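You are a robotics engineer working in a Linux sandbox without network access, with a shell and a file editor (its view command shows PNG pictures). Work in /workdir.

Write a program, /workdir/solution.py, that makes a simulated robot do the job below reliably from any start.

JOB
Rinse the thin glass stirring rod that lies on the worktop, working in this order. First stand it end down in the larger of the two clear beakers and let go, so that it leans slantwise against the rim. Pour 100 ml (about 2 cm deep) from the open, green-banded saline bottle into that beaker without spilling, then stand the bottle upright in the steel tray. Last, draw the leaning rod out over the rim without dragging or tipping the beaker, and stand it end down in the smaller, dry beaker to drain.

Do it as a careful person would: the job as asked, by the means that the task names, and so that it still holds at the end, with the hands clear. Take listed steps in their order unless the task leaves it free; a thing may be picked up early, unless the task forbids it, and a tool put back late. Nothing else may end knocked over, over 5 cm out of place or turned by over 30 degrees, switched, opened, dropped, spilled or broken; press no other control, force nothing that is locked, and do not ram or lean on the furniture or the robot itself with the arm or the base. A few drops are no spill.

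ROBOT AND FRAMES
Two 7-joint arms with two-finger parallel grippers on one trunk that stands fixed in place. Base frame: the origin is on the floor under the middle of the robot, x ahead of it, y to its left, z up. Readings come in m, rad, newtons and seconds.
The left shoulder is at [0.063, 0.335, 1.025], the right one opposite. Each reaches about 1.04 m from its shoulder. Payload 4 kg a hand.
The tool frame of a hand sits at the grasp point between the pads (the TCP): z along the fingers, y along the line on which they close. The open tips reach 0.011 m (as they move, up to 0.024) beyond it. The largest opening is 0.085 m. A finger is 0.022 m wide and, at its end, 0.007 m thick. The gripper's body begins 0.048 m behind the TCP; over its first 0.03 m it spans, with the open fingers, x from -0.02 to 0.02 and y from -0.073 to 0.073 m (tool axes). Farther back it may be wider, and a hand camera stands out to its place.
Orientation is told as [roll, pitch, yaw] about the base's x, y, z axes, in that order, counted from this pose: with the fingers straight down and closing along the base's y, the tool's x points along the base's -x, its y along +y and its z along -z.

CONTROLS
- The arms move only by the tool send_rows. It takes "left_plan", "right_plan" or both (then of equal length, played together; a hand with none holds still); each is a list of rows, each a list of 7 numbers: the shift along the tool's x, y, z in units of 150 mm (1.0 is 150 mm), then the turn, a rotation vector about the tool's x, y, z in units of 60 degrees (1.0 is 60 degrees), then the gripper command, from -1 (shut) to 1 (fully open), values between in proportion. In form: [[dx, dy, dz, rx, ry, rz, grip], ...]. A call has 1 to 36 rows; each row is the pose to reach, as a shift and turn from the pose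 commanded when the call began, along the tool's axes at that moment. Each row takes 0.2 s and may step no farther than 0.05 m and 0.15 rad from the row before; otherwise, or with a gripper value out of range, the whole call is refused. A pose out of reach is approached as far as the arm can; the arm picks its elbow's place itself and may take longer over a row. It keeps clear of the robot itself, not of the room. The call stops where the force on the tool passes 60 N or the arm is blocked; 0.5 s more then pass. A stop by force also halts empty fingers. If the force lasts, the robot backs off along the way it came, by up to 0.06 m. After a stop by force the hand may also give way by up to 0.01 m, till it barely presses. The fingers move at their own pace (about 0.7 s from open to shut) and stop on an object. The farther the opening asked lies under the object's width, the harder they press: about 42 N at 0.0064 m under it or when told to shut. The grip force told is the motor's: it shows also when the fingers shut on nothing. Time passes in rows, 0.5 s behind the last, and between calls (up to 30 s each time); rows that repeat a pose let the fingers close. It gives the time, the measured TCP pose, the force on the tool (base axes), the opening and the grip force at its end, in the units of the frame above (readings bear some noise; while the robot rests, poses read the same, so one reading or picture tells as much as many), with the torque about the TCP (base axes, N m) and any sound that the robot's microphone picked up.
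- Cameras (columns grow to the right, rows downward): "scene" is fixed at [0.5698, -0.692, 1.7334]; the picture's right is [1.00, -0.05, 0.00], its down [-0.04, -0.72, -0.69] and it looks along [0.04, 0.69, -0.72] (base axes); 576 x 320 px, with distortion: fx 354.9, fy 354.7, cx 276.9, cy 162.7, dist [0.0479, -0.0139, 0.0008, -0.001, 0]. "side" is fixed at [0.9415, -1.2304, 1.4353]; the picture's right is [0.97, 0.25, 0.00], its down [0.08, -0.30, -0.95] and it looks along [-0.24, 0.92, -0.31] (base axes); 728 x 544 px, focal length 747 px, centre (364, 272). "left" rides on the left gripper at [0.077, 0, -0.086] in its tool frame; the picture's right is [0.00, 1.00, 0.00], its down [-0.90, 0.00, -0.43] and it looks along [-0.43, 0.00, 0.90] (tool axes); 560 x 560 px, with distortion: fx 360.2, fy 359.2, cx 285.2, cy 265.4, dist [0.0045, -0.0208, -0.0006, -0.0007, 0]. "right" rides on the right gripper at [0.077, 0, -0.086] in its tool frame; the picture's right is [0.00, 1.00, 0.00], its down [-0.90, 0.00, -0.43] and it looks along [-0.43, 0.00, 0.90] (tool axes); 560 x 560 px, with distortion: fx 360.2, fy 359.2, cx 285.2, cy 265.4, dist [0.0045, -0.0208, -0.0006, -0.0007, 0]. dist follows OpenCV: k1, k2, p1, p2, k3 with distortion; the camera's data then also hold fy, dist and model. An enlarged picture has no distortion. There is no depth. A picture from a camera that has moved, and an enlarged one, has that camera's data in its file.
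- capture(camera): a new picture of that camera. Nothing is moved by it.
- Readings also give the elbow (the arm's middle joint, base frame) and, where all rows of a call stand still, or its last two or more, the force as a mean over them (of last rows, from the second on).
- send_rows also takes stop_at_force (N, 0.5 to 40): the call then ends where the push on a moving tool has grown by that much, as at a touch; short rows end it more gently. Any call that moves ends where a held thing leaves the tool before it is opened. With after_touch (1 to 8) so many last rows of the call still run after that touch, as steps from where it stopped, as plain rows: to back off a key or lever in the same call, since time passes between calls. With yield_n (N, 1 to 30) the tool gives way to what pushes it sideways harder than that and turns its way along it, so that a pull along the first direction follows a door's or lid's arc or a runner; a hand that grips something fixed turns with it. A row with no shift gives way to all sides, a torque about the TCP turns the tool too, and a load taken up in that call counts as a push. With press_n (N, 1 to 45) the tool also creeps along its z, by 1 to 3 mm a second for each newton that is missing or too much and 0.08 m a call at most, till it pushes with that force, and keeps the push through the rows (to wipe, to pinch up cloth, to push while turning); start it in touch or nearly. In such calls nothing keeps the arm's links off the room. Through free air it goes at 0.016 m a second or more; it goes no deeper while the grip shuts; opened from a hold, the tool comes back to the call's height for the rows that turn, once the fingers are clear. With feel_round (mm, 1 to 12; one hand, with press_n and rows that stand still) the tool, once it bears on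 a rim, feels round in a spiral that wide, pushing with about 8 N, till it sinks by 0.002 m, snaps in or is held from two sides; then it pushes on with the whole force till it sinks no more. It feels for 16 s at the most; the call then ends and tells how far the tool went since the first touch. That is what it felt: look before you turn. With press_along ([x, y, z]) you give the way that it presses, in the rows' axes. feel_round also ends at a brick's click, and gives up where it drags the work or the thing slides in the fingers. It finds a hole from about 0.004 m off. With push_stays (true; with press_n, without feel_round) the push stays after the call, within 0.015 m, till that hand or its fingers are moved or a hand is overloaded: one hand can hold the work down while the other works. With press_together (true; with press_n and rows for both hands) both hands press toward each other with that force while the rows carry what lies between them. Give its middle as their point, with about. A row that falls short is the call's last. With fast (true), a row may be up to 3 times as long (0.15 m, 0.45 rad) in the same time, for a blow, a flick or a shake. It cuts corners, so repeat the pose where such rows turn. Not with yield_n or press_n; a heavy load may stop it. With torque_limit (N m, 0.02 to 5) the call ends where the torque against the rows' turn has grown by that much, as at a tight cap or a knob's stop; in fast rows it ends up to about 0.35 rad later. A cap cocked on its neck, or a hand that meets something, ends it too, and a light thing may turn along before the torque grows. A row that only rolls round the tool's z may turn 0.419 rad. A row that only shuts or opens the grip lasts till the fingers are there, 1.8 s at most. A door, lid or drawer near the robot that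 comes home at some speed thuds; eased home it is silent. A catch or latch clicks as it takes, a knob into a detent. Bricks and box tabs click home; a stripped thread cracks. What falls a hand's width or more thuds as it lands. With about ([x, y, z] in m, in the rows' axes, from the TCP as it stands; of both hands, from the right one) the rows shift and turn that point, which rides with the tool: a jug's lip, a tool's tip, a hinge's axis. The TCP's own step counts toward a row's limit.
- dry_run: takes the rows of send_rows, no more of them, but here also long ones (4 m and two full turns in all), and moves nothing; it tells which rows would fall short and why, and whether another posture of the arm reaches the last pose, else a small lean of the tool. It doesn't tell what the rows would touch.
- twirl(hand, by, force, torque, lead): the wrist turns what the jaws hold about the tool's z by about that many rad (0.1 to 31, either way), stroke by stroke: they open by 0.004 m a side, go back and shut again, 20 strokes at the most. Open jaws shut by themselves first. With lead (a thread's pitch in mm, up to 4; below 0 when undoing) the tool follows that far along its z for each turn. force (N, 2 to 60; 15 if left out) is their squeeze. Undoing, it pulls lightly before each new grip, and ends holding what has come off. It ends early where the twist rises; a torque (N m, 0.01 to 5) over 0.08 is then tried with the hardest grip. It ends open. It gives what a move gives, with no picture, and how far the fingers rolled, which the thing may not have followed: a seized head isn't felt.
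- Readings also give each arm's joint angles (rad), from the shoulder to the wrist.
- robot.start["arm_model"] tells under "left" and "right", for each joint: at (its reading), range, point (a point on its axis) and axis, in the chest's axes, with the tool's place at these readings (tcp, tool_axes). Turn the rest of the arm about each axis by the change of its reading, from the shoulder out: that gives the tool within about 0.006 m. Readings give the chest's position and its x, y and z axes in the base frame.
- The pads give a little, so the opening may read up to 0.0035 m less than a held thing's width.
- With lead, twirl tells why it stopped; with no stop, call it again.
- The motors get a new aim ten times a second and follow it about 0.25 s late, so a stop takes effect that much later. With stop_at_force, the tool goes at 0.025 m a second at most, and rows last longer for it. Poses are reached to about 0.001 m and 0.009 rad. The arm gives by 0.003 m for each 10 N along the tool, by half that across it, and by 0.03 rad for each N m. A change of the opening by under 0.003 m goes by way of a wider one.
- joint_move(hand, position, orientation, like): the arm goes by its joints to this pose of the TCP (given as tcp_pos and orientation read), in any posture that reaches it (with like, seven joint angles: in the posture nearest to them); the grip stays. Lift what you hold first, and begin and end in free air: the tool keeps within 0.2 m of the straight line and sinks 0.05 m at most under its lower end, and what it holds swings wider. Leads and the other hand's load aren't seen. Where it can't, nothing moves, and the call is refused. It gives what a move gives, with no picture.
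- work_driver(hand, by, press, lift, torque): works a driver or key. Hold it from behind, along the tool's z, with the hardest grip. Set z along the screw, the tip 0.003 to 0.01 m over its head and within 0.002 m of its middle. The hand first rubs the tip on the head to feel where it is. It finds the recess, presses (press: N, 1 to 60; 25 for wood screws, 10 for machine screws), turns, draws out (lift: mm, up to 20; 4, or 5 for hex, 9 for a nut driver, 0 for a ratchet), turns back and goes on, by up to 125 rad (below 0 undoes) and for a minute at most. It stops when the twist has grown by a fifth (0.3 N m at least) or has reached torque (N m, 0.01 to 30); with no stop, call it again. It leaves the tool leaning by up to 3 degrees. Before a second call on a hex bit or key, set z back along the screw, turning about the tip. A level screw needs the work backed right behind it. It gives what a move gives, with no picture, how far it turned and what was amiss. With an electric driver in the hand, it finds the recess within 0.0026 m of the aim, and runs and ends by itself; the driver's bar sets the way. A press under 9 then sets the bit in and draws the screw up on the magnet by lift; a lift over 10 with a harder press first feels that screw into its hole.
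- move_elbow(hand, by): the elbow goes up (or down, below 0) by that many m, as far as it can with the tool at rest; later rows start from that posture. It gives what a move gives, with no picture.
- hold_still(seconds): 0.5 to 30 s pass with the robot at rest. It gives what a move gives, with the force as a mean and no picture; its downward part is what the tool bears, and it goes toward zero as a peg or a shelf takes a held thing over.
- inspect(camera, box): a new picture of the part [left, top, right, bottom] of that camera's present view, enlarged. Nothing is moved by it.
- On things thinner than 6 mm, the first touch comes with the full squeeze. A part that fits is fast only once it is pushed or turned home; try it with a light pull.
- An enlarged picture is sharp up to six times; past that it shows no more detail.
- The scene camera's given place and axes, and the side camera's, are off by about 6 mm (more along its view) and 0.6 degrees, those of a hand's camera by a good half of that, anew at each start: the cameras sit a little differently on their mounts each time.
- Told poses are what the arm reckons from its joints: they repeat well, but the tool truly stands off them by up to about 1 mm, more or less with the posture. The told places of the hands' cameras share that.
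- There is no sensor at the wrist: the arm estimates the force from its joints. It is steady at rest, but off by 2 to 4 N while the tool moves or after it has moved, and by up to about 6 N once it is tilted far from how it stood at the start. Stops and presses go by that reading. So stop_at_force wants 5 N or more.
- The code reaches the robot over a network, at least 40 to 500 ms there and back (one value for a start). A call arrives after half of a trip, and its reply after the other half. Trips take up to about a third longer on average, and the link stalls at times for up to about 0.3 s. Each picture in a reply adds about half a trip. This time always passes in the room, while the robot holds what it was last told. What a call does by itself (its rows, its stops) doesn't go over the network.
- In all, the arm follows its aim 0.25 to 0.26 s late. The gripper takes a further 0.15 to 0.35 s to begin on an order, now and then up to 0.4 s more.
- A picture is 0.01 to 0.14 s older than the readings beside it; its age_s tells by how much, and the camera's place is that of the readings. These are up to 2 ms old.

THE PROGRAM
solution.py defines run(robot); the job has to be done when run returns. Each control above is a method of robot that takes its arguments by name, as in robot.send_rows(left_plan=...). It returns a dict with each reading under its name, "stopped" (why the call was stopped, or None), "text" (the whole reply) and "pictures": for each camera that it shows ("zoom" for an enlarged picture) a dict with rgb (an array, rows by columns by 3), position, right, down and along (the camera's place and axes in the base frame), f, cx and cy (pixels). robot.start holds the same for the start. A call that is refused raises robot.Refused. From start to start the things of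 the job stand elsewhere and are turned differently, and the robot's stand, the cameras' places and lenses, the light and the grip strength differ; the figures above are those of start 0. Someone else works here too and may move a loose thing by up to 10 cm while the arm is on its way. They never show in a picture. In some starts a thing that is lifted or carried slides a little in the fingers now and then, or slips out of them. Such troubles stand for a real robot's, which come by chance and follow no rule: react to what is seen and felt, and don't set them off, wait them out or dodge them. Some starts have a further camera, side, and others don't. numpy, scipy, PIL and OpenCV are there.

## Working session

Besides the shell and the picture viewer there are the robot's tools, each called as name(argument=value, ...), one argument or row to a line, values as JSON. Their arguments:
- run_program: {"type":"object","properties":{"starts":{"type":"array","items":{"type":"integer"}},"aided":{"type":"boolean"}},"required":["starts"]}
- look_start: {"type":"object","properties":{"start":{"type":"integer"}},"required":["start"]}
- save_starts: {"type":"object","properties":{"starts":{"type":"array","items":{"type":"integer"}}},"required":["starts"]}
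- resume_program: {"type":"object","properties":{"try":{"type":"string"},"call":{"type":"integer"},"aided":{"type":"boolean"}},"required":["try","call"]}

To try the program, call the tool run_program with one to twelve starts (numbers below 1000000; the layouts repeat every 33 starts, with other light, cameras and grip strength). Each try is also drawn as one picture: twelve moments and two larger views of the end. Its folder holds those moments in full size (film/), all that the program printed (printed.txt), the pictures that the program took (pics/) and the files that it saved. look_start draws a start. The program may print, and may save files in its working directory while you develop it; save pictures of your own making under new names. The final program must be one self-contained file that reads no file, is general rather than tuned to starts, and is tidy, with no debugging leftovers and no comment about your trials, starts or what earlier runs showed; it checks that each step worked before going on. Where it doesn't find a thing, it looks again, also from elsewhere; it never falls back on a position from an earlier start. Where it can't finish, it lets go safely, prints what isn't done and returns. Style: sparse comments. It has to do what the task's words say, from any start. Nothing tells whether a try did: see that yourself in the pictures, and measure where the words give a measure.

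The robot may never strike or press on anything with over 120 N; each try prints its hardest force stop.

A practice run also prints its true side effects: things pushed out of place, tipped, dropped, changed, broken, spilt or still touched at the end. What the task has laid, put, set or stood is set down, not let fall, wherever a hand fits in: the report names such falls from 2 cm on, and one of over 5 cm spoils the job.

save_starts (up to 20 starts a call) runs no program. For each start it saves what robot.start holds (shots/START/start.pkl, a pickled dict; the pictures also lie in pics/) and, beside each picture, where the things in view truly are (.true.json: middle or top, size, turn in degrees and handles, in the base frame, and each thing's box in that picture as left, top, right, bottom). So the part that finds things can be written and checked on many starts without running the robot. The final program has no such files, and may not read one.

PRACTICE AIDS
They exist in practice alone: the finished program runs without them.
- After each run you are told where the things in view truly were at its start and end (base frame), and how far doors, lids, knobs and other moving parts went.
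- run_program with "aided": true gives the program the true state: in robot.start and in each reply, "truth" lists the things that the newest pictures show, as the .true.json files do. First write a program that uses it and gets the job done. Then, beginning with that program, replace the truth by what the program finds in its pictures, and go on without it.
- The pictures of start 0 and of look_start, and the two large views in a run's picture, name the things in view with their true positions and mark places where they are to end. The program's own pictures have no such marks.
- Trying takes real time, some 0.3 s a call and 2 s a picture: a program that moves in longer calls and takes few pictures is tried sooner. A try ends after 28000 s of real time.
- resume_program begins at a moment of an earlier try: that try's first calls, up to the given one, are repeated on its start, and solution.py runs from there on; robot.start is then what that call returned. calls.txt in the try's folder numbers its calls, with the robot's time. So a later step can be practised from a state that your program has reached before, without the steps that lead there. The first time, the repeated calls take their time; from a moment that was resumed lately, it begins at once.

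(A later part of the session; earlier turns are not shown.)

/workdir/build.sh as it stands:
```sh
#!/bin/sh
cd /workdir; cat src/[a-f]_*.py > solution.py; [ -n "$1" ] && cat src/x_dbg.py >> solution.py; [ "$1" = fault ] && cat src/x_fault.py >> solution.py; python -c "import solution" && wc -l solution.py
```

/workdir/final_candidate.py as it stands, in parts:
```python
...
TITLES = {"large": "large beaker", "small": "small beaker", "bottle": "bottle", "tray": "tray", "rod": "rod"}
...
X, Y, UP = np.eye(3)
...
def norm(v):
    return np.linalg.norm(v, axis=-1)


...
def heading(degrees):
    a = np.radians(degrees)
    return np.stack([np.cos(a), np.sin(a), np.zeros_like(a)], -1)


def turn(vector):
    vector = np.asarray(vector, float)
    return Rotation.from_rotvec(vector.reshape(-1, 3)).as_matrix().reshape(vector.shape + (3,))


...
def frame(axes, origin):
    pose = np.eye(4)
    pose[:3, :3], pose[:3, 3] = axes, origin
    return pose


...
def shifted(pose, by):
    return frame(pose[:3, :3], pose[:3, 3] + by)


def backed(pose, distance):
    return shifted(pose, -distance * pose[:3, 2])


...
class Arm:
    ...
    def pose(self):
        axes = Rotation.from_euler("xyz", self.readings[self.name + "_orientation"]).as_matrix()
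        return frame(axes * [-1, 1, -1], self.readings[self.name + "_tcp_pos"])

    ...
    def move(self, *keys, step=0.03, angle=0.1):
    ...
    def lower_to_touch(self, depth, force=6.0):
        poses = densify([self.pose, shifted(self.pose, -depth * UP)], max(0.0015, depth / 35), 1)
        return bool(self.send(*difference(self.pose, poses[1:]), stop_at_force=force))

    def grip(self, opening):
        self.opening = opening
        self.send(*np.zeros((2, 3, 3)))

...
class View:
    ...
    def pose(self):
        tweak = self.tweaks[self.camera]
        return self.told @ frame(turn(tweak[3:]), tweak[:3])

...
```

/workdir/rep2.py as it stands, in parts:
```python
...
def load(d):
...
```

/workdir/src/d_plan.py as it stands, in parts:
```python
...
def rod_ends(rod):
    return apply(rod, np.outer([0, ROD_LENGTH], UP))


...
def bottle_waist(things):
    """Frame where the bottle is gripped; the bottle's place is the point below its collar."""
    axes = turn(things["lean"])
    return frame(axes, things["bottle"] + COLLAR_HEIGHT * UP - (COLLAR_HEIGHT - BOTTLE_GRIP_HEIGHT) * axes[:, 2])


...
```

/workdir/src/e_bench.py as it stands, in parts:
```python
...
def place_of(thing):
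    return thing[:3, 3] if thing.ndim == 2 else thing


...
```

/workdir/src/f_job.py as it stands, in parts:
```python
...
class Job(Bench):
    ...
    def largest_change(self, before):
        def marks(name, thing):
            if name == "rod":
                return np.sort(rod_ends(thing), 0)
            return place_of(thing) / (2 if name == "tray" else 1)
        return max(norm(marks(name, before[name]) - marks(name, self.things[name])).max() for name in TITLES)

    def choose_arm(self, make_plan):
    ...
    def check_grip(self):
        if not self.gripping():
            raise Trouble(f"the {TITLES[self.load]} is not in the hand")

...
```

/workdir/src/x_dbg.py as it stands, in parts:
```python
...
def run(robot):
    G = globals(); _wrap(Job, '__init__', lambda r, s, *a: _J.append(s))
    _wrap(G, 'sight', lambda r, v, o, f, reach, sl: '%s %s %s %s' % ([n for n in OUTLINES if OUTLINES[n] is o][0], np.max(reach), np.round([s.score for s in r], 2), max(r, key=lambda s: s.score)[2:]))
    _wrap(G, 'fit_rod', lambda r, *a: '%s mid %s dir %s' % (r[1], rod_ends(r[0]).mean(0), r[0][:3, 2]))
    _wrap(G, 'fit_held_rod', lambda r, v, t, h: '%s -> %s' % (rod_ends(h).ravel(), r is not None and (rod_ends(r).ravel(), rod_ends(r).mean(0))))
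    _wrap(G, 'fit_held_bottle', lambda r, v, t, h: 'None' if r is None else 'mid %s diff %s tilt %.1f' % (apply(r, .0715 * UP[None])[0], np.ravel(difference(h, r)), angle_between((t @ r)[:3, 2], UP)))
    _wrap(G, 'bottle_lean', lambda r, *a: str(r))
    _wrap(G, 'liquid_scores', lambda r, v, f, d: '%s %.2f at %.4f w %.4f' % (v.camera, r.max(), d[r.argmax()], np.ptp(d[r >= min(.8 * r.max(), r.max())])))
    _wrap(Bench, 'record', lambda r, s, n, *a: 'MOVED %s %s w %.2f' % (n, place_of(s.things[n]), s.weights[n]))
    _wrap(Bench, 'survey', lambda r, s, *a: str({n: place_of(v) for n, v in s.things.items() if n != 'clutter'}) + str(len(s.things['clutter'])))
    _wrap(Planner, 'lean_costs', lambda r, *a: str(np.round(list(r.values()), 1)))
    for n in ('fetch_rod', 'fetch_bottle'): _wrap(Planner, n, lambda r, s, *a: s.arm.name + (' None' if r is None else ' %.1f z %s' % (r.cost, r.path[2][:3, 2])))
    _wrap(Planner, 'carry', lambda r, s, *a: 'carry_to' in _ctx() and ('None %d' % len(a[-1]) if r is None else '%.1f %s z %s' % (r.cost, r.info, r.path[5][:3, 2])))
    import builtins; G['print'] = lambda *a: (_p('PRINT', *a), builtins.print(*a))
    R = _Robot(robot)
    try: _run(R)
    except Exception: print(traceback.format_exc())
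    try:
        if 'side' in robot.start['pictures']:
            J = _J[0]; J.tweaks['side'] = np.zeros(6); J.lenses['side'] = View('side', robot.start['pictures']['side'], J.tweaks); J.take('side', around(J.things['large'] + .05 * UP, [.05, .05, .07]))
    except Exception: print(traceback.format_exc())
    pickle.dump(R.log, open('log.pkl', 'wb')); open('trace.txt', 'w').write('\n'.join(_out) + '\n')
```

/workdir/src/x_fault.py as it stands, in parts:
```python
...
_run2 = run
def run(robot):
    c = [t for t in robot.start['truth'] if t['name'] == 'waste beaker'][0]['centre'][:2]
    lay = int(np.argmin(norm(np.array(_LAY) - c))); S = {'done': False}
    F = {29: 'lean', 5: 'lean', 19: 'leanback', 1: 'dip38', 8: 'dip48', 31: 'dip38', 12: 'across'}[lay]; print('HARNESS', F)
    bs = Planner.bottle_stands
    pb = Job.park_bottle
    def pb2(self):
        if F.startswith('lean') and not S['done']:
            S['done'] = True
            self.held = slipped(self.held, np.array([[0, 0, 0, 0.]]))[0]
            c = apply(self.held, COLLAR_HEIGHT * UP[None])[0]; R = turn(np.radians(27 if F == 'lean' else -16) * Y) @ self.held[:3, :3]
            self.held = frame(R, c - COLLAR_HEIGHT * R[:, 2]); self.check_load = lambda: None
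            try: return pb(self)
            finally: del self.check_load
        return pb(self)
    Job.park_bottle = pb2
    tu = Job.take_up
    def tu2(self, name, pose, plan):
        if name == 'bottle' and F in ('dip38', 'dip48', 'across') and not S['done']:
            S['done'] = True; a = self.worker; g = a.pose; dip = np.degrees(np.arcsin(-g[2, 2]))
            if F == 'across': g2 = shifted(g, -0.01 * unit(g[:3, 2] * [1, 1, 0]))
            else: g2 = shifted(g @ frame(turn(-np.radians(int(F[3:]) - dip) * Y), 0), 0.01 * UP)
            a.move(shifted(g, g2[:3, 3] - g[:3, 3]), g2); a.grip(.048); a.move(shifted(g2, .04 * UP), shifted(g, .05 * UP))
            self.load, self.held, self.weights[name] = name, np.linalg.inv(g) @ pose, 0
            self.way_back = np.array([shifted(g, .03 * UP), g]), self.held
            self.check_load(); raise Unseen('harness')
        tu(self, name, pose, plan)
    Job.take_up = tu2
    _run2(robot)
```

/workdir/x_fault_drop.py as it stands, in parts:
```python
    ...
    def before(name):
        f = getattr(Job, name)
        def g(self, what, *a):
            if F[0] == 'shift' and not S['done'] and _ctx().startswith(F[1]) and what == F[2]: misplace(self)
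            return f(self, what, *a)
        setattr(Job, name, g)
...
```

```bash
cd /workdir && python - <<'E'
def sub(p,*pairs):
    s=open(p).read()
    for a,b in pairs:
        assert s.count(a)==1,(p,a,s.count(a)); s=s.replace(a,b)
    open(p,'w').write(s)
sub('src/f_job.py',
('''        def marks(name, thing):
            if name == "rod":
                return np.sort(rod_ends(thing), 0)
            return place_of(thing) / (2 if name == "tray" else 1)
        return max(norm(marks(name, before[name]) - marks(name, self.things[name])).max() for name in TITLES)
''','''        def marks(things):
            return np.array([*np.sort(rod_ends(things["rod"]), 0), things["large"], things["small"],
                             bottle_waist(things)[:3, 3], things["tray"][:3, 3] / 2])
        return norm(marks(before) - marks(self.things)).max()
'''))
p='src/x_fault.py'; s=open(p).read()
open('x_fault_pivot.py','w').write(s)
a=s.index('    F = {29:')
s=s[:a]+'''    F = {29: 240, 5: 0, 19: 90, 1: 180, 8: 135, 31: 300, 12: 45, 0: 270, 22: 200}[lay]; print('HARNESS', F)
    tu = Job.take_up
    def tu2(self, name, pose, plan):
        tu(self, name, pose, plan)
        if name == 'bottle' and not S['done']:
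            S['done'] = True; a = self.worker
            g = frame(turn(np.radians(26) * heading(F + 90)) @ a.pose[:3, :3], a.pose[:3, 3])
            a.move(g, shifted(g, -.02 * UP)); a.lower_to_touch(.015); a.grip(.085); a.move(backed(a.pose, .08), step=.015); a.grip(.048)
            self.check_grip()
    Job.take_up = tu2
    _run2(robot)
'''
open(p,'w').write(s)
sub('src/x_dbg.py',("lambda r, *a: str(r))","lambda r, *a: r.any() and str(np.degrees(r)))"),("'%.1f %s z %s' % (r.cost, r.info, r.path[5][:3, 2])","'%.1f %s z %s heights %s' % (r.cost, r.info, r.path[5][:3, 2], (r.path[:5] @ a[3])[:, 2, 3] - s.table)"))
E
./build.sh fault; python -c "print([429+l for l in (29,5,19,1,8,31,12,0,22)], 429%33)"
```

```text
1608 solution.py
[458, 434, 448, 430, 437, 460, 441, 429, 451] 0
```

run_program(
  starts=[458,434,448,430,437,460,441,429,451],
  aided=true,
)

```text
start 458: the program ran to its end; ended at 414 s after 178 calls; force stops 0; side effects: none; picture: runs/027_start458/film.png
truly, at the start (base frame, m): glass stirring rod middle [0.65, -0.23, 0.873], turned 180.0 degrees; waste beaker middle [0.746, -0.085, 0.927], turned 174.0 degrees; saline bottle middle [0.641, -0.026, 0.941], turned 124.0 degrees; spare steel tray top [0.81, -0.25, 0.873], turned -88.0 degrees; lab beaker middle [0.803, 0.025, 0.917], turned 17.0 degrees
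truly, at the end (base frame, m): glass stirring rod middle [0.818, 0.005, 0.96], turned -27.0 degrees; waste beaker middle [0.746, -0.085, 0.927], turned 174.0 degrees; saline bottle middle [0.806, -0.253, 0.945], turned 163.0 degrees; spare steel tray top [0.81, -0.25, 0.873], turned -88.0 degrees; lab beaker middle [0.803, 0.025, 0.917], turned 17.0 degrees; water dispenser pump middle [0.787, 0.21, 1.075], slid to -0.0 (shut 0.0, open 0.024); water dispenser bottle middle [0.8, 0.21, 0.958], turned 180.0 degrees; bottle cap middle [0.92, 0.03, 0.878], turned 180.0 degrees; measuring cylinder middle [1.02, 0.1, 0.995], turned 180.0 degrees; funnel middle [1.0, -0.1, 0.932], turned 180.0 degrees; spare steel tray middle [0.81, -0.25, 0.879], turned -88.0 degrees
truly, parts that move: water dispenser pump slides from 0 (shut) to 24 (open) mm: -0 at the start, -0 to -0 on the way, -0 at the end; right checking bench door turns from 0 (shut) to 108 (open) degrees: 0 at the start, 0 to 0 on the way, 0 at the end
HARNESS 240
Could not pour the saline: the bottle is not in the hand
In the beaker: 87 ml
In the beaker: 93 ml
In the beaker: 101 ml
Done

start 434: the program ran to its end; ended at 411 s after 169 calls; force stops 0; side effects: none; picture: runs/027_start434/film.png
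truly, at the start (base frame, m): glass stirring rod middle [0.65, -0.18, 0.873], turned 180.0 degrees; waste beaker middle [0.603, 0.018, 0.927], turned -1.0 degrees; saline bottle middle [0.617, 0.313, 0.941], turned 36.0 degrees; spare steel tray top [0.753, -0.296, 0.873], turned -86.0 degrees; lab beaker middle [0.836, 0.106, 0.917], turned -16.0 degrees
truly, at the end (base frame, m): glass stirring rod middle [0.856, 0.089, 0.959], turned -42.0 degrees; waste beaker middle [0.602, 0.019, 0.927], turned -2.0 degrees; saline bottle middle [0.756, -0.295, 0.945], turned 75.0 degrees; spare steel tray top [0.753, -0.296, 0.873], turned -86.0 degrees; lab beaker middle [0.836, 0.106, 0.917], turned -16.0 degrees; water dispenser pump middle [0.787, 0.26, 1.075], slid to -0.0 (shut 0.0, open 0.024); measuring cylinder middle [1.02, 0.15, 0.995], turned 180.0 degrees; bottle cap middle [0.92, 0.08, 0.878], turned 180.0 degrees; water dispenser bottle middle [0.8, 0.26, 0.958], turned 180.0 degrees; funnel middle [1.0, -0.05, 0.932], turned 180.0 degrees; rubber stamp middle [1.02, -0.22, 0.909], turned 180.0 degrees
truly, parts that move: water dispenser pump slides from 0 (shut) to 24 (open) mm: -0 at the start, -0 to -0 on the way, -0 at the end; right checking bench door turns from 0 (shut) to 108 (open) degrees: 0 at the start, 0 to 0 on the way, 0 at the end; dial turns from 0 (shut) to 355 (open) degrees: 0 at the start, 0 to 0 on the way, 0 at the end
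HARNESS 0
Could not lean the rod in the large beaker: the right arm stopped: stopped in row 16 (right hand): the held thing left the tool; the commanded pose is now the measured one
Could not lean the rod in the large beaker: the rod was not seen in the hand
Could not pour the saline: the bottle is not in the hand
In the beaker: 47 ml
In the beaker: 94 ml
Done

start 448: the program ran to its end; ended at 432 s after 192 calls; force stops 0; side effects: none; picture: runs/027_start448/film.png
truly, at the start (base frame, m): glass stirring rod middle [0.65, -0.13, 0.873], turned 180.0 degrees; waste beaker middle [0.748, 0.044, 0.927], turned 164.0 degrees; saline bottle middle [0.558, 0.357, 0.941], turned -164.0 degrees; spare steel tray top [0.778, -0.192, 0.873], turned 178.0 degrees; lab beaker middle [0.792, 0.163, 0.917], turned -146.0 degrees
truly, at the end (base frame, m): glass stirring rod middle [0.777, 0.183, 0.959], turned 47.0 degrees; waste beaker middle [0.748, 0.044, 0.927], turned 164.0 degrees; saline bottle middle [0.779, -0.187, 0.945], turned -165.0 degrees; spare steel tray top [0.778, -0.192, 0.873], turned 178.0 degrees; lab beaker middle [0.792, 0.163, 0.917], turned -146.0 degrees; water dispenser pump middle [0.787, 0.31, 1.075], slid to -0.0 (shut 0.0, open 0.024); water dispenser bottle middle [0.8, 0.31, 0.958], turned 180.0 degrees; bottle cap middle [0.92, 0.13, 0.878], turned 180.0 degrees; measuring cylinder middle [1.02, 0.2, 0.995], turned 180.0 degrees; funnel middle [1.0, 0.0, 0.932], turned 180.0 degrees
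truly, parts that move: water dispenser pump slides from 0 (shut) to 24 (open) mm: -0 at the start, -0 to -0 on the way, -0 at the end; right checking bench door turns from 0 (shut) to 108 (open) degrees: 0 at the start, 0 to 0 on the way, 0 at the end; dial turns from 0 (shut) to 355 (open) degrees: 0 at the start, 0 to 0 on the way, 0 at the end
HARNESS 90
Could not pour the saline: the bottle is not in the hand
In the beaker: 52 ml
In the beaker: 84 ml
In the beaker: 91 ml
In the beaker: 97 ml
Done

start 430: the program ran to its end; ended at 373 s after 181 calls; force stops 0; side effects: none; picture: runs/027_start430/film.png
truly, at the start (base frame, m): glass stirring rod middle [0.65, -0.13, 0.873], turned 180.0 degrees; waste beaker middle [0.663, 0.051, 0.927], turned 155.0 degrees; saline bottle middle [0.73, 0.182, 0.941], turned 17.0 degrees; spare steel tray top [0.85, -0.172, 0.873], turned -90.0 degrees; lab beaker middle [0.822, 0.17, 0.917], turned 180.0 degrees
truly, at the end (base frame, m): glass stirring rod middle [0.842, 0.144, 0.959], turned -16.0 degrees; waste beaker middle [0.663, 0.052, 0.927], turned 154.0 degrees; saline bottle middle [0.849, -0.17, 0.945], turned 6.0 degrees; spare steel tray top [0.85, -0.172, 0.873], turned -90.0 degrees; lab beaker middle [0.831, 0.166, 0.917], turned 180.0 degrees; water dispenser pump middle [0.787, 0.31, 1.075], slid to -0.0 (shut 0.0, open 0.024); water dispenser bottle middle [0.8, 0.31, 0.958], turned 180.0 degrees; bottle cap middle [0.92, 0.13, 0.878], turned 180.0 degrees; measuring cylinder middle [1.02, 0.2, 0.995], turned 180.0 degrees; funnel middle [1.0, 0.0, 0.932], turned 180.0 degrees; spare steel tray middle [0.85, -0.172, 0.879], turned -90.0 degrees
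truly, parts that move: water dispenser pump slides from 0 (shut) to 24 (open) mm: -0 at the start, -0 to -0 on the way, -0 at the end; right checking bench door turns from 0 (shut) to 108 (open) degrees: 0 at the start, 0 to 0 on the way, 0 at the end
HARNESS 180
Could not pour the saline: the right arm stopped: stopped in row 6 (right hand): the arm was blocked (hand on something outside); the commanded pose is now the measured one
Could not pour the saline: there is no clear way for the bottle
Could not pour the saline: the right arm stopped: stopped in row 3 (right hand): the arm was blocked; the commanded pose is now the measured one
In the beaker: 55 ml
In the beaker: 91 ml
In the beaker: 101 ml
Done

start 437: the program ran to its end; ended at 463 s after 184 calls; force stops 0; side effects: none; picture: runs/027_start437/film.png
truly, at the start (base frame, m): glass stirring rod middle [0.65, -0.13, 0.873], turned 180.0 degrees; waste beaker middle [0.651, 0.059, 0.927], turned -3.0 degrees; saline bottle middle [0.623, 0.16, 0.941], turned -130.0 degrees; spare steel tray top [0.85, -0.172, 0.873], turned -90.0 degrees; lab beaker middle [0.819, 0.083, 0.917], turned 102.0 degrees
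truly, at the end (base frame, m): glass stirring rod middle [0.825, 0.058, 0.958], turned -7.0 degrees; waste beaker middle [0.651, 0.059, 0.927], turned -4.0 degrees; saline bottle middle [0.85, -0.17, 0.945], turned -75.0 degrees; spare steel tray top [0.85, -0.172, 0.873], turned -90.0 degrees; lab beaker middle [0.82, 0.083, 0.917], turned 102.0 degrees; water dispenser pump middle [0.787, 0.31, 1.075], slid to -0.0 (shut 0.0, open 0.024); bottle cap middle [0.92, 0.13, 0.878], turned 180.0 degrees; water dispenser bottle middle [0.8, 0.31, 0.958], turned 180.0 degrees; measuring cylinder middle [1.02, 0.2, 0.995], turned 180.0 degrees; funnel middle [1.0, 0.0, 0.932], turned 180.0 degrees; spare steel tray middle [0.85, -0.172, 0.879], turned -90.0 degrees; rubber stamp middle [1.02, -0.17, 0.909], turned 180.0 degrees
truly, parts that move: water dispenser pump slides from 0 (shut) to 24 (open) mm: -0 at the start, -0 to -0 on the way, -0 at the end; right checking bench door turns from 0 (shut) to 108 (open) degrees: 0 at the start, 0 to 0 on the way, 0 at the end
HARNESS 135
Could not pour the saline: the left arm stopped: stopped in row 6 (left hand): the arm was blocked (forearm on something outside); the commanded pose is now the measured one
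Could not pour the saline: there is no clear way for the bottle
In the beaker: 44 ml
In the beaker: 85 ml
In the beaker: 104 ml
Done

start 460: the program ran to its end; ended at 360 s after 179 calls; force stops 0; side effects: none; picture: runs/027_start460/film.png
truly, at the start (base frame, m): glass stirring rod middle [0.65, -0.23, 0.873], turned 180.0 degrees; waste beaker middle [0.772, -0.08, 0.927], turned 180.0 degrees; saline bottle middle [0.642, 0.13, 0.941], turned -96.0 degrees; spare steel tray top [0.85, -0.272, 0.873], turned -90.0 degrees; lab beaker middle [0.819, 0.033, 0.917], turned -75.0 degrees
truly, at the end (base frame, m): glass stirring rod middle [0.825, 0.055, 0.959], turned 38.0 degrees; waste beaker middle [0.773, -0.082, 0.927], turned -177.0 degrees; saline bottle middle [0.854, -0.274, 0.945], turned -93.0 degrees; spare steel tray top [0.85, -0.272, 0.873], turned -90.0 degrees; lab beaker middle [0.819, 0.033, 0.917], turned -75.0 degrees; water dispenser pump middle [0.787, 0.21, 1.075], slid to -0.0 (shut 0.0, open 0.024); water dispenser bottle middle [0.8, 0.21, 0.958], turned 180.0 degrees; measuring cylinder middle [1.02, 0.1, 0.995], turned -180.0 degrees; bottle cap middle [0.92, 0.03, 0.878], turned -180.0 degrees; funnel middle [1.0, -0.1, 0.932], turned 180.0 degrees
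truly, parts that move: water dispenser pump slides from 0 (shut) to 24 (open) mm: -0 at the start, -0 to -0 on the way, -0 at the end; right checking bench door turns from 0 (shut) to 108 (open) degrees: 0 at the start, 0 to 0 on the way, 0 at the end
HARNESS 300
Could not pour the saline: the bottle is not in the hand
In the beaker: 56 ml
In the beaker: 85 ml
In the beaker: 107 ml
Done

start 441: the program ran to its end; ended at 375 s after 167 calls; force stops 0; side effects: none; picture: runs/027_start441/film.png
truly, at the start (base frame, m): glass stirring rod middle [0.65, -0.18, 0.873], turned 180.0 degrees; waste beaker middle [0.686, 0.112, 0.927], turned -56.0 degrees; saline bottle middle [0.572, 0.078, 0.941], turned -66.0 degrees; spare steel tray top [0.804, -0.156, 0.873], turned -176.0 degrees; lab beaker middle [0.841, 0.133, 0.917], turned 167.0 degrees
truly, at the end (base frame, m): glass stirring rod middle [0.85, 0.111, 0.96], turned 55.0 degrees; waste beaker middle [0.686, 0.113, 0.927], turned -56.0 degrees; saline bottle middle [0.803, -0.159, 0.945], turned -96.0 degrees; spare steel tray top [0.804, -0.156, 0.873], turned -176.0 degrees; lab beaker middle [0.841, 0.133, 0.917], turned 167.0 degrees; water dispenser pump middle [0.787, 0.26, 1.075], slid to -0.0 (shut 0.0, open 0.024); water dispenser bottle middle [0.8, 0.26, 0.958], turned 180.0 degrees; bottle cap middle [0.92, 0.08, 0.878], turned 180.0 degrees; measuring cylinder middle [1.02, 0.15, 0.995], turned 180.0 degrees; funnel middle [1.0, -0.05, 0.932], turned 180.0 degrees; spare steel tray middle [0.804, -0.156, 0.879], turned -176.0 degrees; rubber stamp middle [1.02, -0.22, 0.909], turned 180.0 degrees
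truly, parts that move: water dispenser pump slides from 0 (shut) to 24 (open) mm: -0 at the start, -0 to -0 on the way, -0 at the end; right checking bench door turns from 0 (shut) to 108 (open) degrees: 0 at the start, 0 to 0 on the way, 0 at the end
HARNESS 45
Could not pour the saline: the bottle is not in the hand
In the beaker: 63 ml
In the beaker: 97 ml
Done

start 429: the program ran to its end; ended at 221 s after 95 calls; force stops 0; side effects: spare tray was pushed out of place; ink pad was pushed out of place; picture: runs/027_start429/film.png
truly, at the start (base frame, m): glass stirring rod middle [0.7, -0.18, 0.873], turned 180.0 degrees; waste beaker middle [0.769, 0.0, 0.927], turned -178.0 degrees; saline bottle middle [0.888, -0.064, 0.941], turned -154.0 degrees; spare steel tray top [0.9, -0.222, 0.873], turned -90.0 degrees; lab beaker middle [0.962, 0.148, 0.917], turned 2.0 degrees
truly, at the end (base frame, m): glass stirring rod middle [0.784, -0.008, 0.96], turned -12.0 degrees; waste beaker middle [0.769, 0.0, 0.927], turned -178.0 degrees; saline bottle middle [0.886, -0.032, 0.941], turned -152.0 degrees; spare steel tray top [0.846, -0.329, 0.873], turned -79.0 degrees; lab beaker middle [0.962, 0.148, 0.917], turned 2.0 degrees
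truly, parts that move: water dispenser pump slides from 0 (shut) to 24 (open) mm: -0 at the start, -0 to -0 on the way, -0 at the end; right checking bench door turns from 0 (shut) to 108 (open) degrees: 0 at the start, 0 to 0 on the way, 0 at the end
HARNESS 270
Could not pour the saline: the bottle is not in the hand
Could not pour the saline: the right arm fell short of its aim
Could not pour the saline: there is no clear way to the bottle
Could not pour the saline: there is no clear way to the bottle
Could not pour the saline: there is no clear way to the bottle
Could not pour the saline: there is no clear way to the bottle
Not done: pour the saline; stand the bottle in the tray; stand the rod in the small beaker

start 451: the program ran to its end; ended at 391 s after 180 calls; force stops 0; side effects: none; picture: runs/027_start451/film.png
truly, at the start (base frame, m): glass stirring rod middle [0.65, -0.18, 0.873], turned 180.0 degrees; waste beaker middle [0.625, 0.018, 0.927], turned 83.0 degrees; saline bottle middle [0.694, 0.263, 0.941], turned -178.0 degrees; spare steel tray top [0.85, -0.222, 0.873], turned -90.0 degrees; lab beaker middle [0.794, 0.082, 0.917], turned -38.0 degrees
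truly, at the end (base frame, m): glass stirring rod middle [0.799, 0.056, 0.96], turned -26.0 degrees; waste beaker middle [0.625, 0.018, 0.927], turned 83.0 degrees; saline bottle middle [0.849, -0.223, 0.945], turned 147.0 degrees; spare steel tray top [0.85, -0.222, 0.873], turned -90.0 degrees; lab beaker middle [0.794, 0.082, 0.917], turned -38.0 degrees; water dispenser pump middle [0.787, 0.26, 1.075], slid to -0.0 (shut 0.0, open 0.024); water dispenser bottle middle [0.8, 0.26, 0.958], turned 180.0 degrees; bottle cap middle [0.92, 0.08, 0.878], turned 180.0 degrees; measuring cylinder middle [1.02, 0.15, 0.995], turned 180.0 degrees; funnel middle [1.0, -0.05, 0.932], turned 180.0 degrees; spare steel tray middle [0.85, -0.222, 0.879], turned -90.0 degrees
truly, parts that move: water dispenser pump slides from 0 (shut) to 24 (open) mm: -0 at the start, -0 to -0 on the way, -0 at the end; right checking bench door turns from 0 (shut) to 108 (open) degrees: 0 at the start, 0 to 0 on the way, 0 at the end
HARNESS 200
Could not pour the saline: the bottle is not in the hand
In the beaker: 51 ml
In the beaker: 93 ml
In the beaker: 100 ml
Done
```

```bash
cd /workdir && for n in 434 430 437 460 441; do echo "== $n"; awk '/ pour/{f=1} f' runs/027_start$n/trace.txt | grep -v "sight\| pic \|fit_rod\|liquid_sc" | grep -B3 "TRUTH \(waste\|lab\)" | grep -v "TRUTH glass" | cut -c1-170 | head -14; done; echo ==429; awk '/ pour.take_up/{f=1} f' runs/027_start429/trace.txt | grep -v "sight\| pic \|fit_rod\|liquid_sc" | cut -c1-170 | head -42
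```

```text
== 434
== 430
   TRUTH saline bottle [0.732 0.19  0.979] yaw 15.0 tilt 29 [0.9, 1.059] in tool [-0.003 -0.001 -0.   ]
66 t172 send_rows right recover [0.7307, 0.1891, 0.9822] w 0.0852 F [-0.2, -0.7, 1.4]  
   TRUTH saline bottle [0.763 0.196 0.941] yaw 16.0 tilt 0 [0.87, 1.013] in tool [-0.05  -0.006  0.015]
   TRUTH lab beaker [0.831 0.166 0.917] yaw 180.0 tilt 0 [0.87, 0.965] in tool [-0.095  0.017  0.075]
== 437
== 460
160 t341 send_rows right drain_rod.take_up [0.8462, -0.0404, 1.1636] w 0.0056 F [-2.1, 0.1, -1.4]  
   TRUTH waste beaker [ 0.773 -0.082  0.927] yaw -177.0 tilt 0 [0.87, 0.985] in tool [-0.245 -0.     0.056]
== 441
==429
60 t149 send_rows right pour.take_up [0.8862, -0.0635, 0.9387] w 0.0591 F [-2.0, 1.3, -0.4]  
   TRUTH saline bottle [ 0.886 -0.063  0.942] yaw -153.0 tilt 0 [0.87, 1.013] in tool [ 0.003 -0.    -0.001]
61 t150 send_rows right pour.take_up [0.8865, -0.0628, 0.9684] w 0.0591 F [-1.8, 0.5, -3.9]  
   TRUTH saline bottle [ 0.887 -0.063  0.971] yaw -153.0 tilt 0 [0.9, 1.043] in tool [ 0.002  0.001 -0.001]
62 t152 send_rows right pour [0.8868, -0.0627, 0.9513] w 0.0591 F [-1.0, 2.7, 0.7]  
   TRUTH saline bottle [ 0.887 -0.064  0.954] yaw -155.0 tilt 25 [0.872, 1.036] in tool [ 0.003  0.    -0.001]
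63 t154 send_rows right pour [0.8871, -0.0626, 0.9502] w 0.0591 F [-0.8, 2.1, 0.8] stopped in row 7 (right hand): the force on the tool changed by as much as was asked; t
64 t156 send_rows right pour [0.8873, -0.0623, 0.9492] w 0.0851 F [-1.5, 0.5, -0.8]  
   TRUTH saline bottle [ 0.886 -0.032  0.941] yaw -152.0 tilt 0 [0.87, 1.013] in tool [-0.013 -0.013  0.026]
65 t158 send_rows right pour [0.8492, -0.131, 0.9495] w 0.0851 F [0.3, 4.5, 7.8]  
   TRUTH spare steel tray [ 0.872 -0.28   0.879] yaw -82.0 tilt 0 [0.87, 0.888] in tool [-0.042  0.102 -0.125]
   TRUTH ink pad [ 1.011 -0.413  0.878] yaw -73.0 tilt 0 [0.87, 0.886] in tool [-0.001  0.283 -0.175]
66 t160 send_rows right pour [0.8486, -0.1313, 0.9499] w 0.0483 F [-0.9, 3.8, 7.3]  
PRINT Could not pour the saline: the bottle is not in the hand
67 t162 hold_still right recover [0.8486, -0.1314, 0.9498] w 0.0483 F [-0.8, 3.7, 7.2]  
68 t164 send_rows right recover [0.8483, -0.1318, 0.9501] w 0.0851 F [-1.7, 1.6, 0.8]  
69 t167 send_rows right recover [0.8193, -0.1903, 1.1681] w 0.0851 F [-1.2, 1.0, -0.5]  
   TRUTH spare steel tray [ 0.846 -0.329  0.879] yaw -79.0 tilt 0 [0.87, 0.888] in tool [-0.254  0.147 -0.131]
   TRUTH ink pad [ 1.012 -0.433  0.878] yaw -58.0 tilt 0 [0.87, 0.886] in tool [-0.212  0.338 -0.144]
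PRINT Could not pour the saline: the right arm fell short of its aim
70 t169 hold_still right recover [0.8197, -0.1907, 1.1683] w 0.0851 F [-0.2, 1.9, 0.1]  
71 t170 send_rows right recover [0.8197, -0.1907, 1.1684] w 0.0851 F [-0.2, 1.8, 0.3]  
72 t174 joint_move right recover [0.4525, -0.1842, 1.2218] w 0.0851 F [-1.7, 2.3, 0.6]  
      record MOVED bottle [ 0.885 -0.031  0.868] w 0.52 0.0s
      record MOVED tray [ 0.847 -0.324  0.868] w 0.10 0.0s
      fetch_bottle right None 2.5s
      fetch_bottle left None 0.0s
PRINT Could not pour the saline: there is no clear way to the bottle
76 t181 hold_still right recover [0.4528, -0.1841, 1.2217] w 0.0851 F [-2.1, 2.0, 0.1]  
77 t182 send_rows right recover [0.4528, -0.1841, 1.2217] w 0.0851 F [-2.2, 2.0, 0.2]  
78 t190 joint_move right recover [0.546, -0.0198, 1.2675] w 0.0851 F [-1.9, 0.2, 0.6]  
      record MOVED bottle [ 0.885 -0.031  0.868] w 0.79 0.0s
      record MOVED tray [ 0.848 -0.328  0.868] w 0.26 0.0s
      fetch_bottle right None 2.6s
      fetch_bottle left None 0.0s
PRINT Could not pour the saline: there is no clear way to the bottle
82 t197 hold_still right recover [0.5461, -0.0203, 1.2677] w 0.0851 F [-1.8, 0.6, 0.7]  
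83 t198 send_rows right recover [0.5461, -0.0203, 1.2677] w 0.0851 F [-1.6, 0.3, 0.5]  
84 t204 joint_move right recover [0.5813, -0.3141, 1.2152] w 0.0851 F [-1.5, 2.2, -0.3]  
      fetch_bottle right None 2.3s
      fetch_bottle left None 0.0s
PRINT Could not pour the saline: there is no clear way to the bottle
```

```bash
cd /workdir && cat > bm.py <<'E'
import pickle,glob,sys,numpy as np
for f in sorted(sum((glob.glob(f'runs/{a}/log.pkl') for a in sys.argv[1:]),[])):
    L=pickle.load(open(f,'rb')); last={}; out=[]
    for i,e in enumerate(L):
        for t in e[3] or []:
            if t['name'] in ('waste beaker','lab beaker'):
                c=np.r_[t['centre'][:2],t['yaw']]
                if t['name'] in last:
                    j,o=last[t['name']]; d=c-o; d[2]=(d[2]+180)%360-180
                    if np.hypot(*d[:2])>.0004 or abs(d[2])>.5: out.append('%s %d..%d %s->%s %.1fmm %.0f°'%(t['name'][:3],j,i,L[j][0],e[0],1000*np.hypot(*d[:2]),d[2]))
                last[t['name']]=(i,c)
    if out: print(f.split('/')[1],'; '.join(out))
E
python bm.py '017_*' '02[0-7]_*'; grep -h "blocked" runs/027_start43[07]/trace.txt | grep -v PRINT | cut -c1-200; grep -h "carry " runs/027_start4{58,34,48,60,41,51}/trace.txt | grep "(" | cut -c1-200
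```

```text
017_start212 was 77..78 drain_rod.approach->drain_rod.carry_to 0.0mm 1°
017_start218 was 71..72 drain_rod.approach->drain_rod.carry_to 1.0mm 0°
017_start230 was 24..25 lean_rod.carry_to->lean_rod 1.0mm 0°; was 87..88 drain_rod.approach->drain_rod.carry_to 0.0mm 1°
017_start232 was 78..79 drain_rod.approach->drain_rod.carry_to 1.4mm -1°
020_start20006 lab 112..113 drain_rod.carry_to->drain_rod 0.0mm 1°
020_start20012 was 88..89 drain_rod.approach->drain_rod.carry_to 1.0mm 1°
021_start330 lab 99..100 drain_rod.carry_to->drain_rod 1.0mm 0°
021_start332 was 36..37 lean_rod.carry_to->lean_rod 1.0mm 0°; was 90..91 drain_rod.approach->drain_rod.carry_to 0.0mm 1°
021_start336 was 87..88 drain_rod.approach->drain_rod.carry_to 2.0mm 1°
022_start342 was 103..104 drain_rod.approach->drain_rod.carry_to 0.0mm 2°
022_start344 was 36..37 lean_rod.carry_to->lean_rod 1.0mm 0°; was 93..94 drain_rod.approach->drain_rod.carry_to 1.0mm 1°
022_start357 was 90..91 drain_rod.approach->drain_rod.carry_to 1.0mm 0°; lab 99..100 drain_rod.carry_to->drain_rod 1.0mm 0°
023_start369 was 87..88 drain_rod.approach->drain_rod.carry_to 1.0mm -1°
026_start397 lab 33..34 pour.approach->pour.check_load 7.6mm 4°
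026_start408 was 81..82 drain_rod.approach->drain_rod.carry_to 0.0mm 1°
026_start425 was 46..47 pour.approach->recover 17.0mm 3°; was 55..56 pour.approach->pour.check_load 16.3mm 9°
027_start430 lab 33..34 pour.approach->recover 9.8mm 0°; was 87..88 drain_rod.approach->drain_rod.carry_to 1.0mm -1°
027_start434 was 70..71 drain_rod.approach->drain_rod.carry_to 1.4mm -1°
027_start437 was 90..91 drain_rod.approach->drain_rod.carry_to 0.0mm -1°; lab 99..100 drain_rod.carry_to->drain_rod 1.0mm 0°
027_start441 was 80..81 drain_rod.approach->drain_rod.carry_to 1.0mm 0°
027_start460 was 87..88 drain_rod.approach->drain_rod.carry_to 2.2mm 3°
62 t164 send_rows right pour [0.7301, 0.1872, 0.9771] w 0.0592 F [0.0, 0.6, -0.2] stopped in row 6 (right hand): the arm was blocked (hand on something outside); the commanded pose is now the measured
65 t170 send_rows right recover [0.731, 0.1891, 0.9815] w 0.0592 F [0.0, 0.6, 0.1] stopped in row 9 (right hand): the arm was blocked (hand on something outside); the commanded pose is now the measure
67 t173 send_rows right recover [0.7223, 0.1884, 0.9795] w 0.0852 F [-0.5, -0.5, 1.7] stopped in row 3 (right hand): the arm was blocked; the commanded pose is now the measured one 
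63 t204 send_rows left pour [0.6264, 0.1611, 0.9716] w 0.0587 F [0.7, 2.2, -4.8] stopped in row 6 (left hand): the arm was blocked (forearm on something outside); the commanded pose is now the measure
66 t212 send_rows left recover [0.618, 0.1618, 0.9824] w 0.0587 F [0.2, 2.7, -4.5] stopped in row 6 (left hand): the arm was blocked (forearm on something outside); the commanded pose is now the measu
      carry 5.2 (-45, 15) z [ 0.474  0.57  -0.671] heights [0.042 0.042 0.045 0.045 0.045] 0.7s
      carry 5.8 (0, 60) z [-0.01   0.768 -0.64 ] heights [0.04  0.04  0.045 0.145 0.145] 0.9s
      carry 5.2 (-15, 60) z [ 0.231  0.903 -0.363] heights [0.04  0.04  0.045 0.045 0.045] 1.0s
      carry 4.6 (-30, 15) z [ 0.547  0.451 -0.705] heights [0.035 0.035 0.045 0.045 0.045] 0.8s
      carry 4.5 (90, 30) z [ 0.837  0.162 -0.523] heights [0.041 0.041 0.045 0.045 0.045] 0.8s
      carry 8.7 (-45, 15) z [ 0.554  0.544 -0.631] heights [0.036 0.036 0.045 0.045 0.045] 0.7s
```

```bash
cd /workdir && ./build.sh && awk 'length>120' solution.py; grep -c "HARNESS\|pickle" solution.py; python -m pyflakes solution.py 2>/dev/null; cp solution.py final_candidate2.py
```

```text
1521 solution.py
0
```

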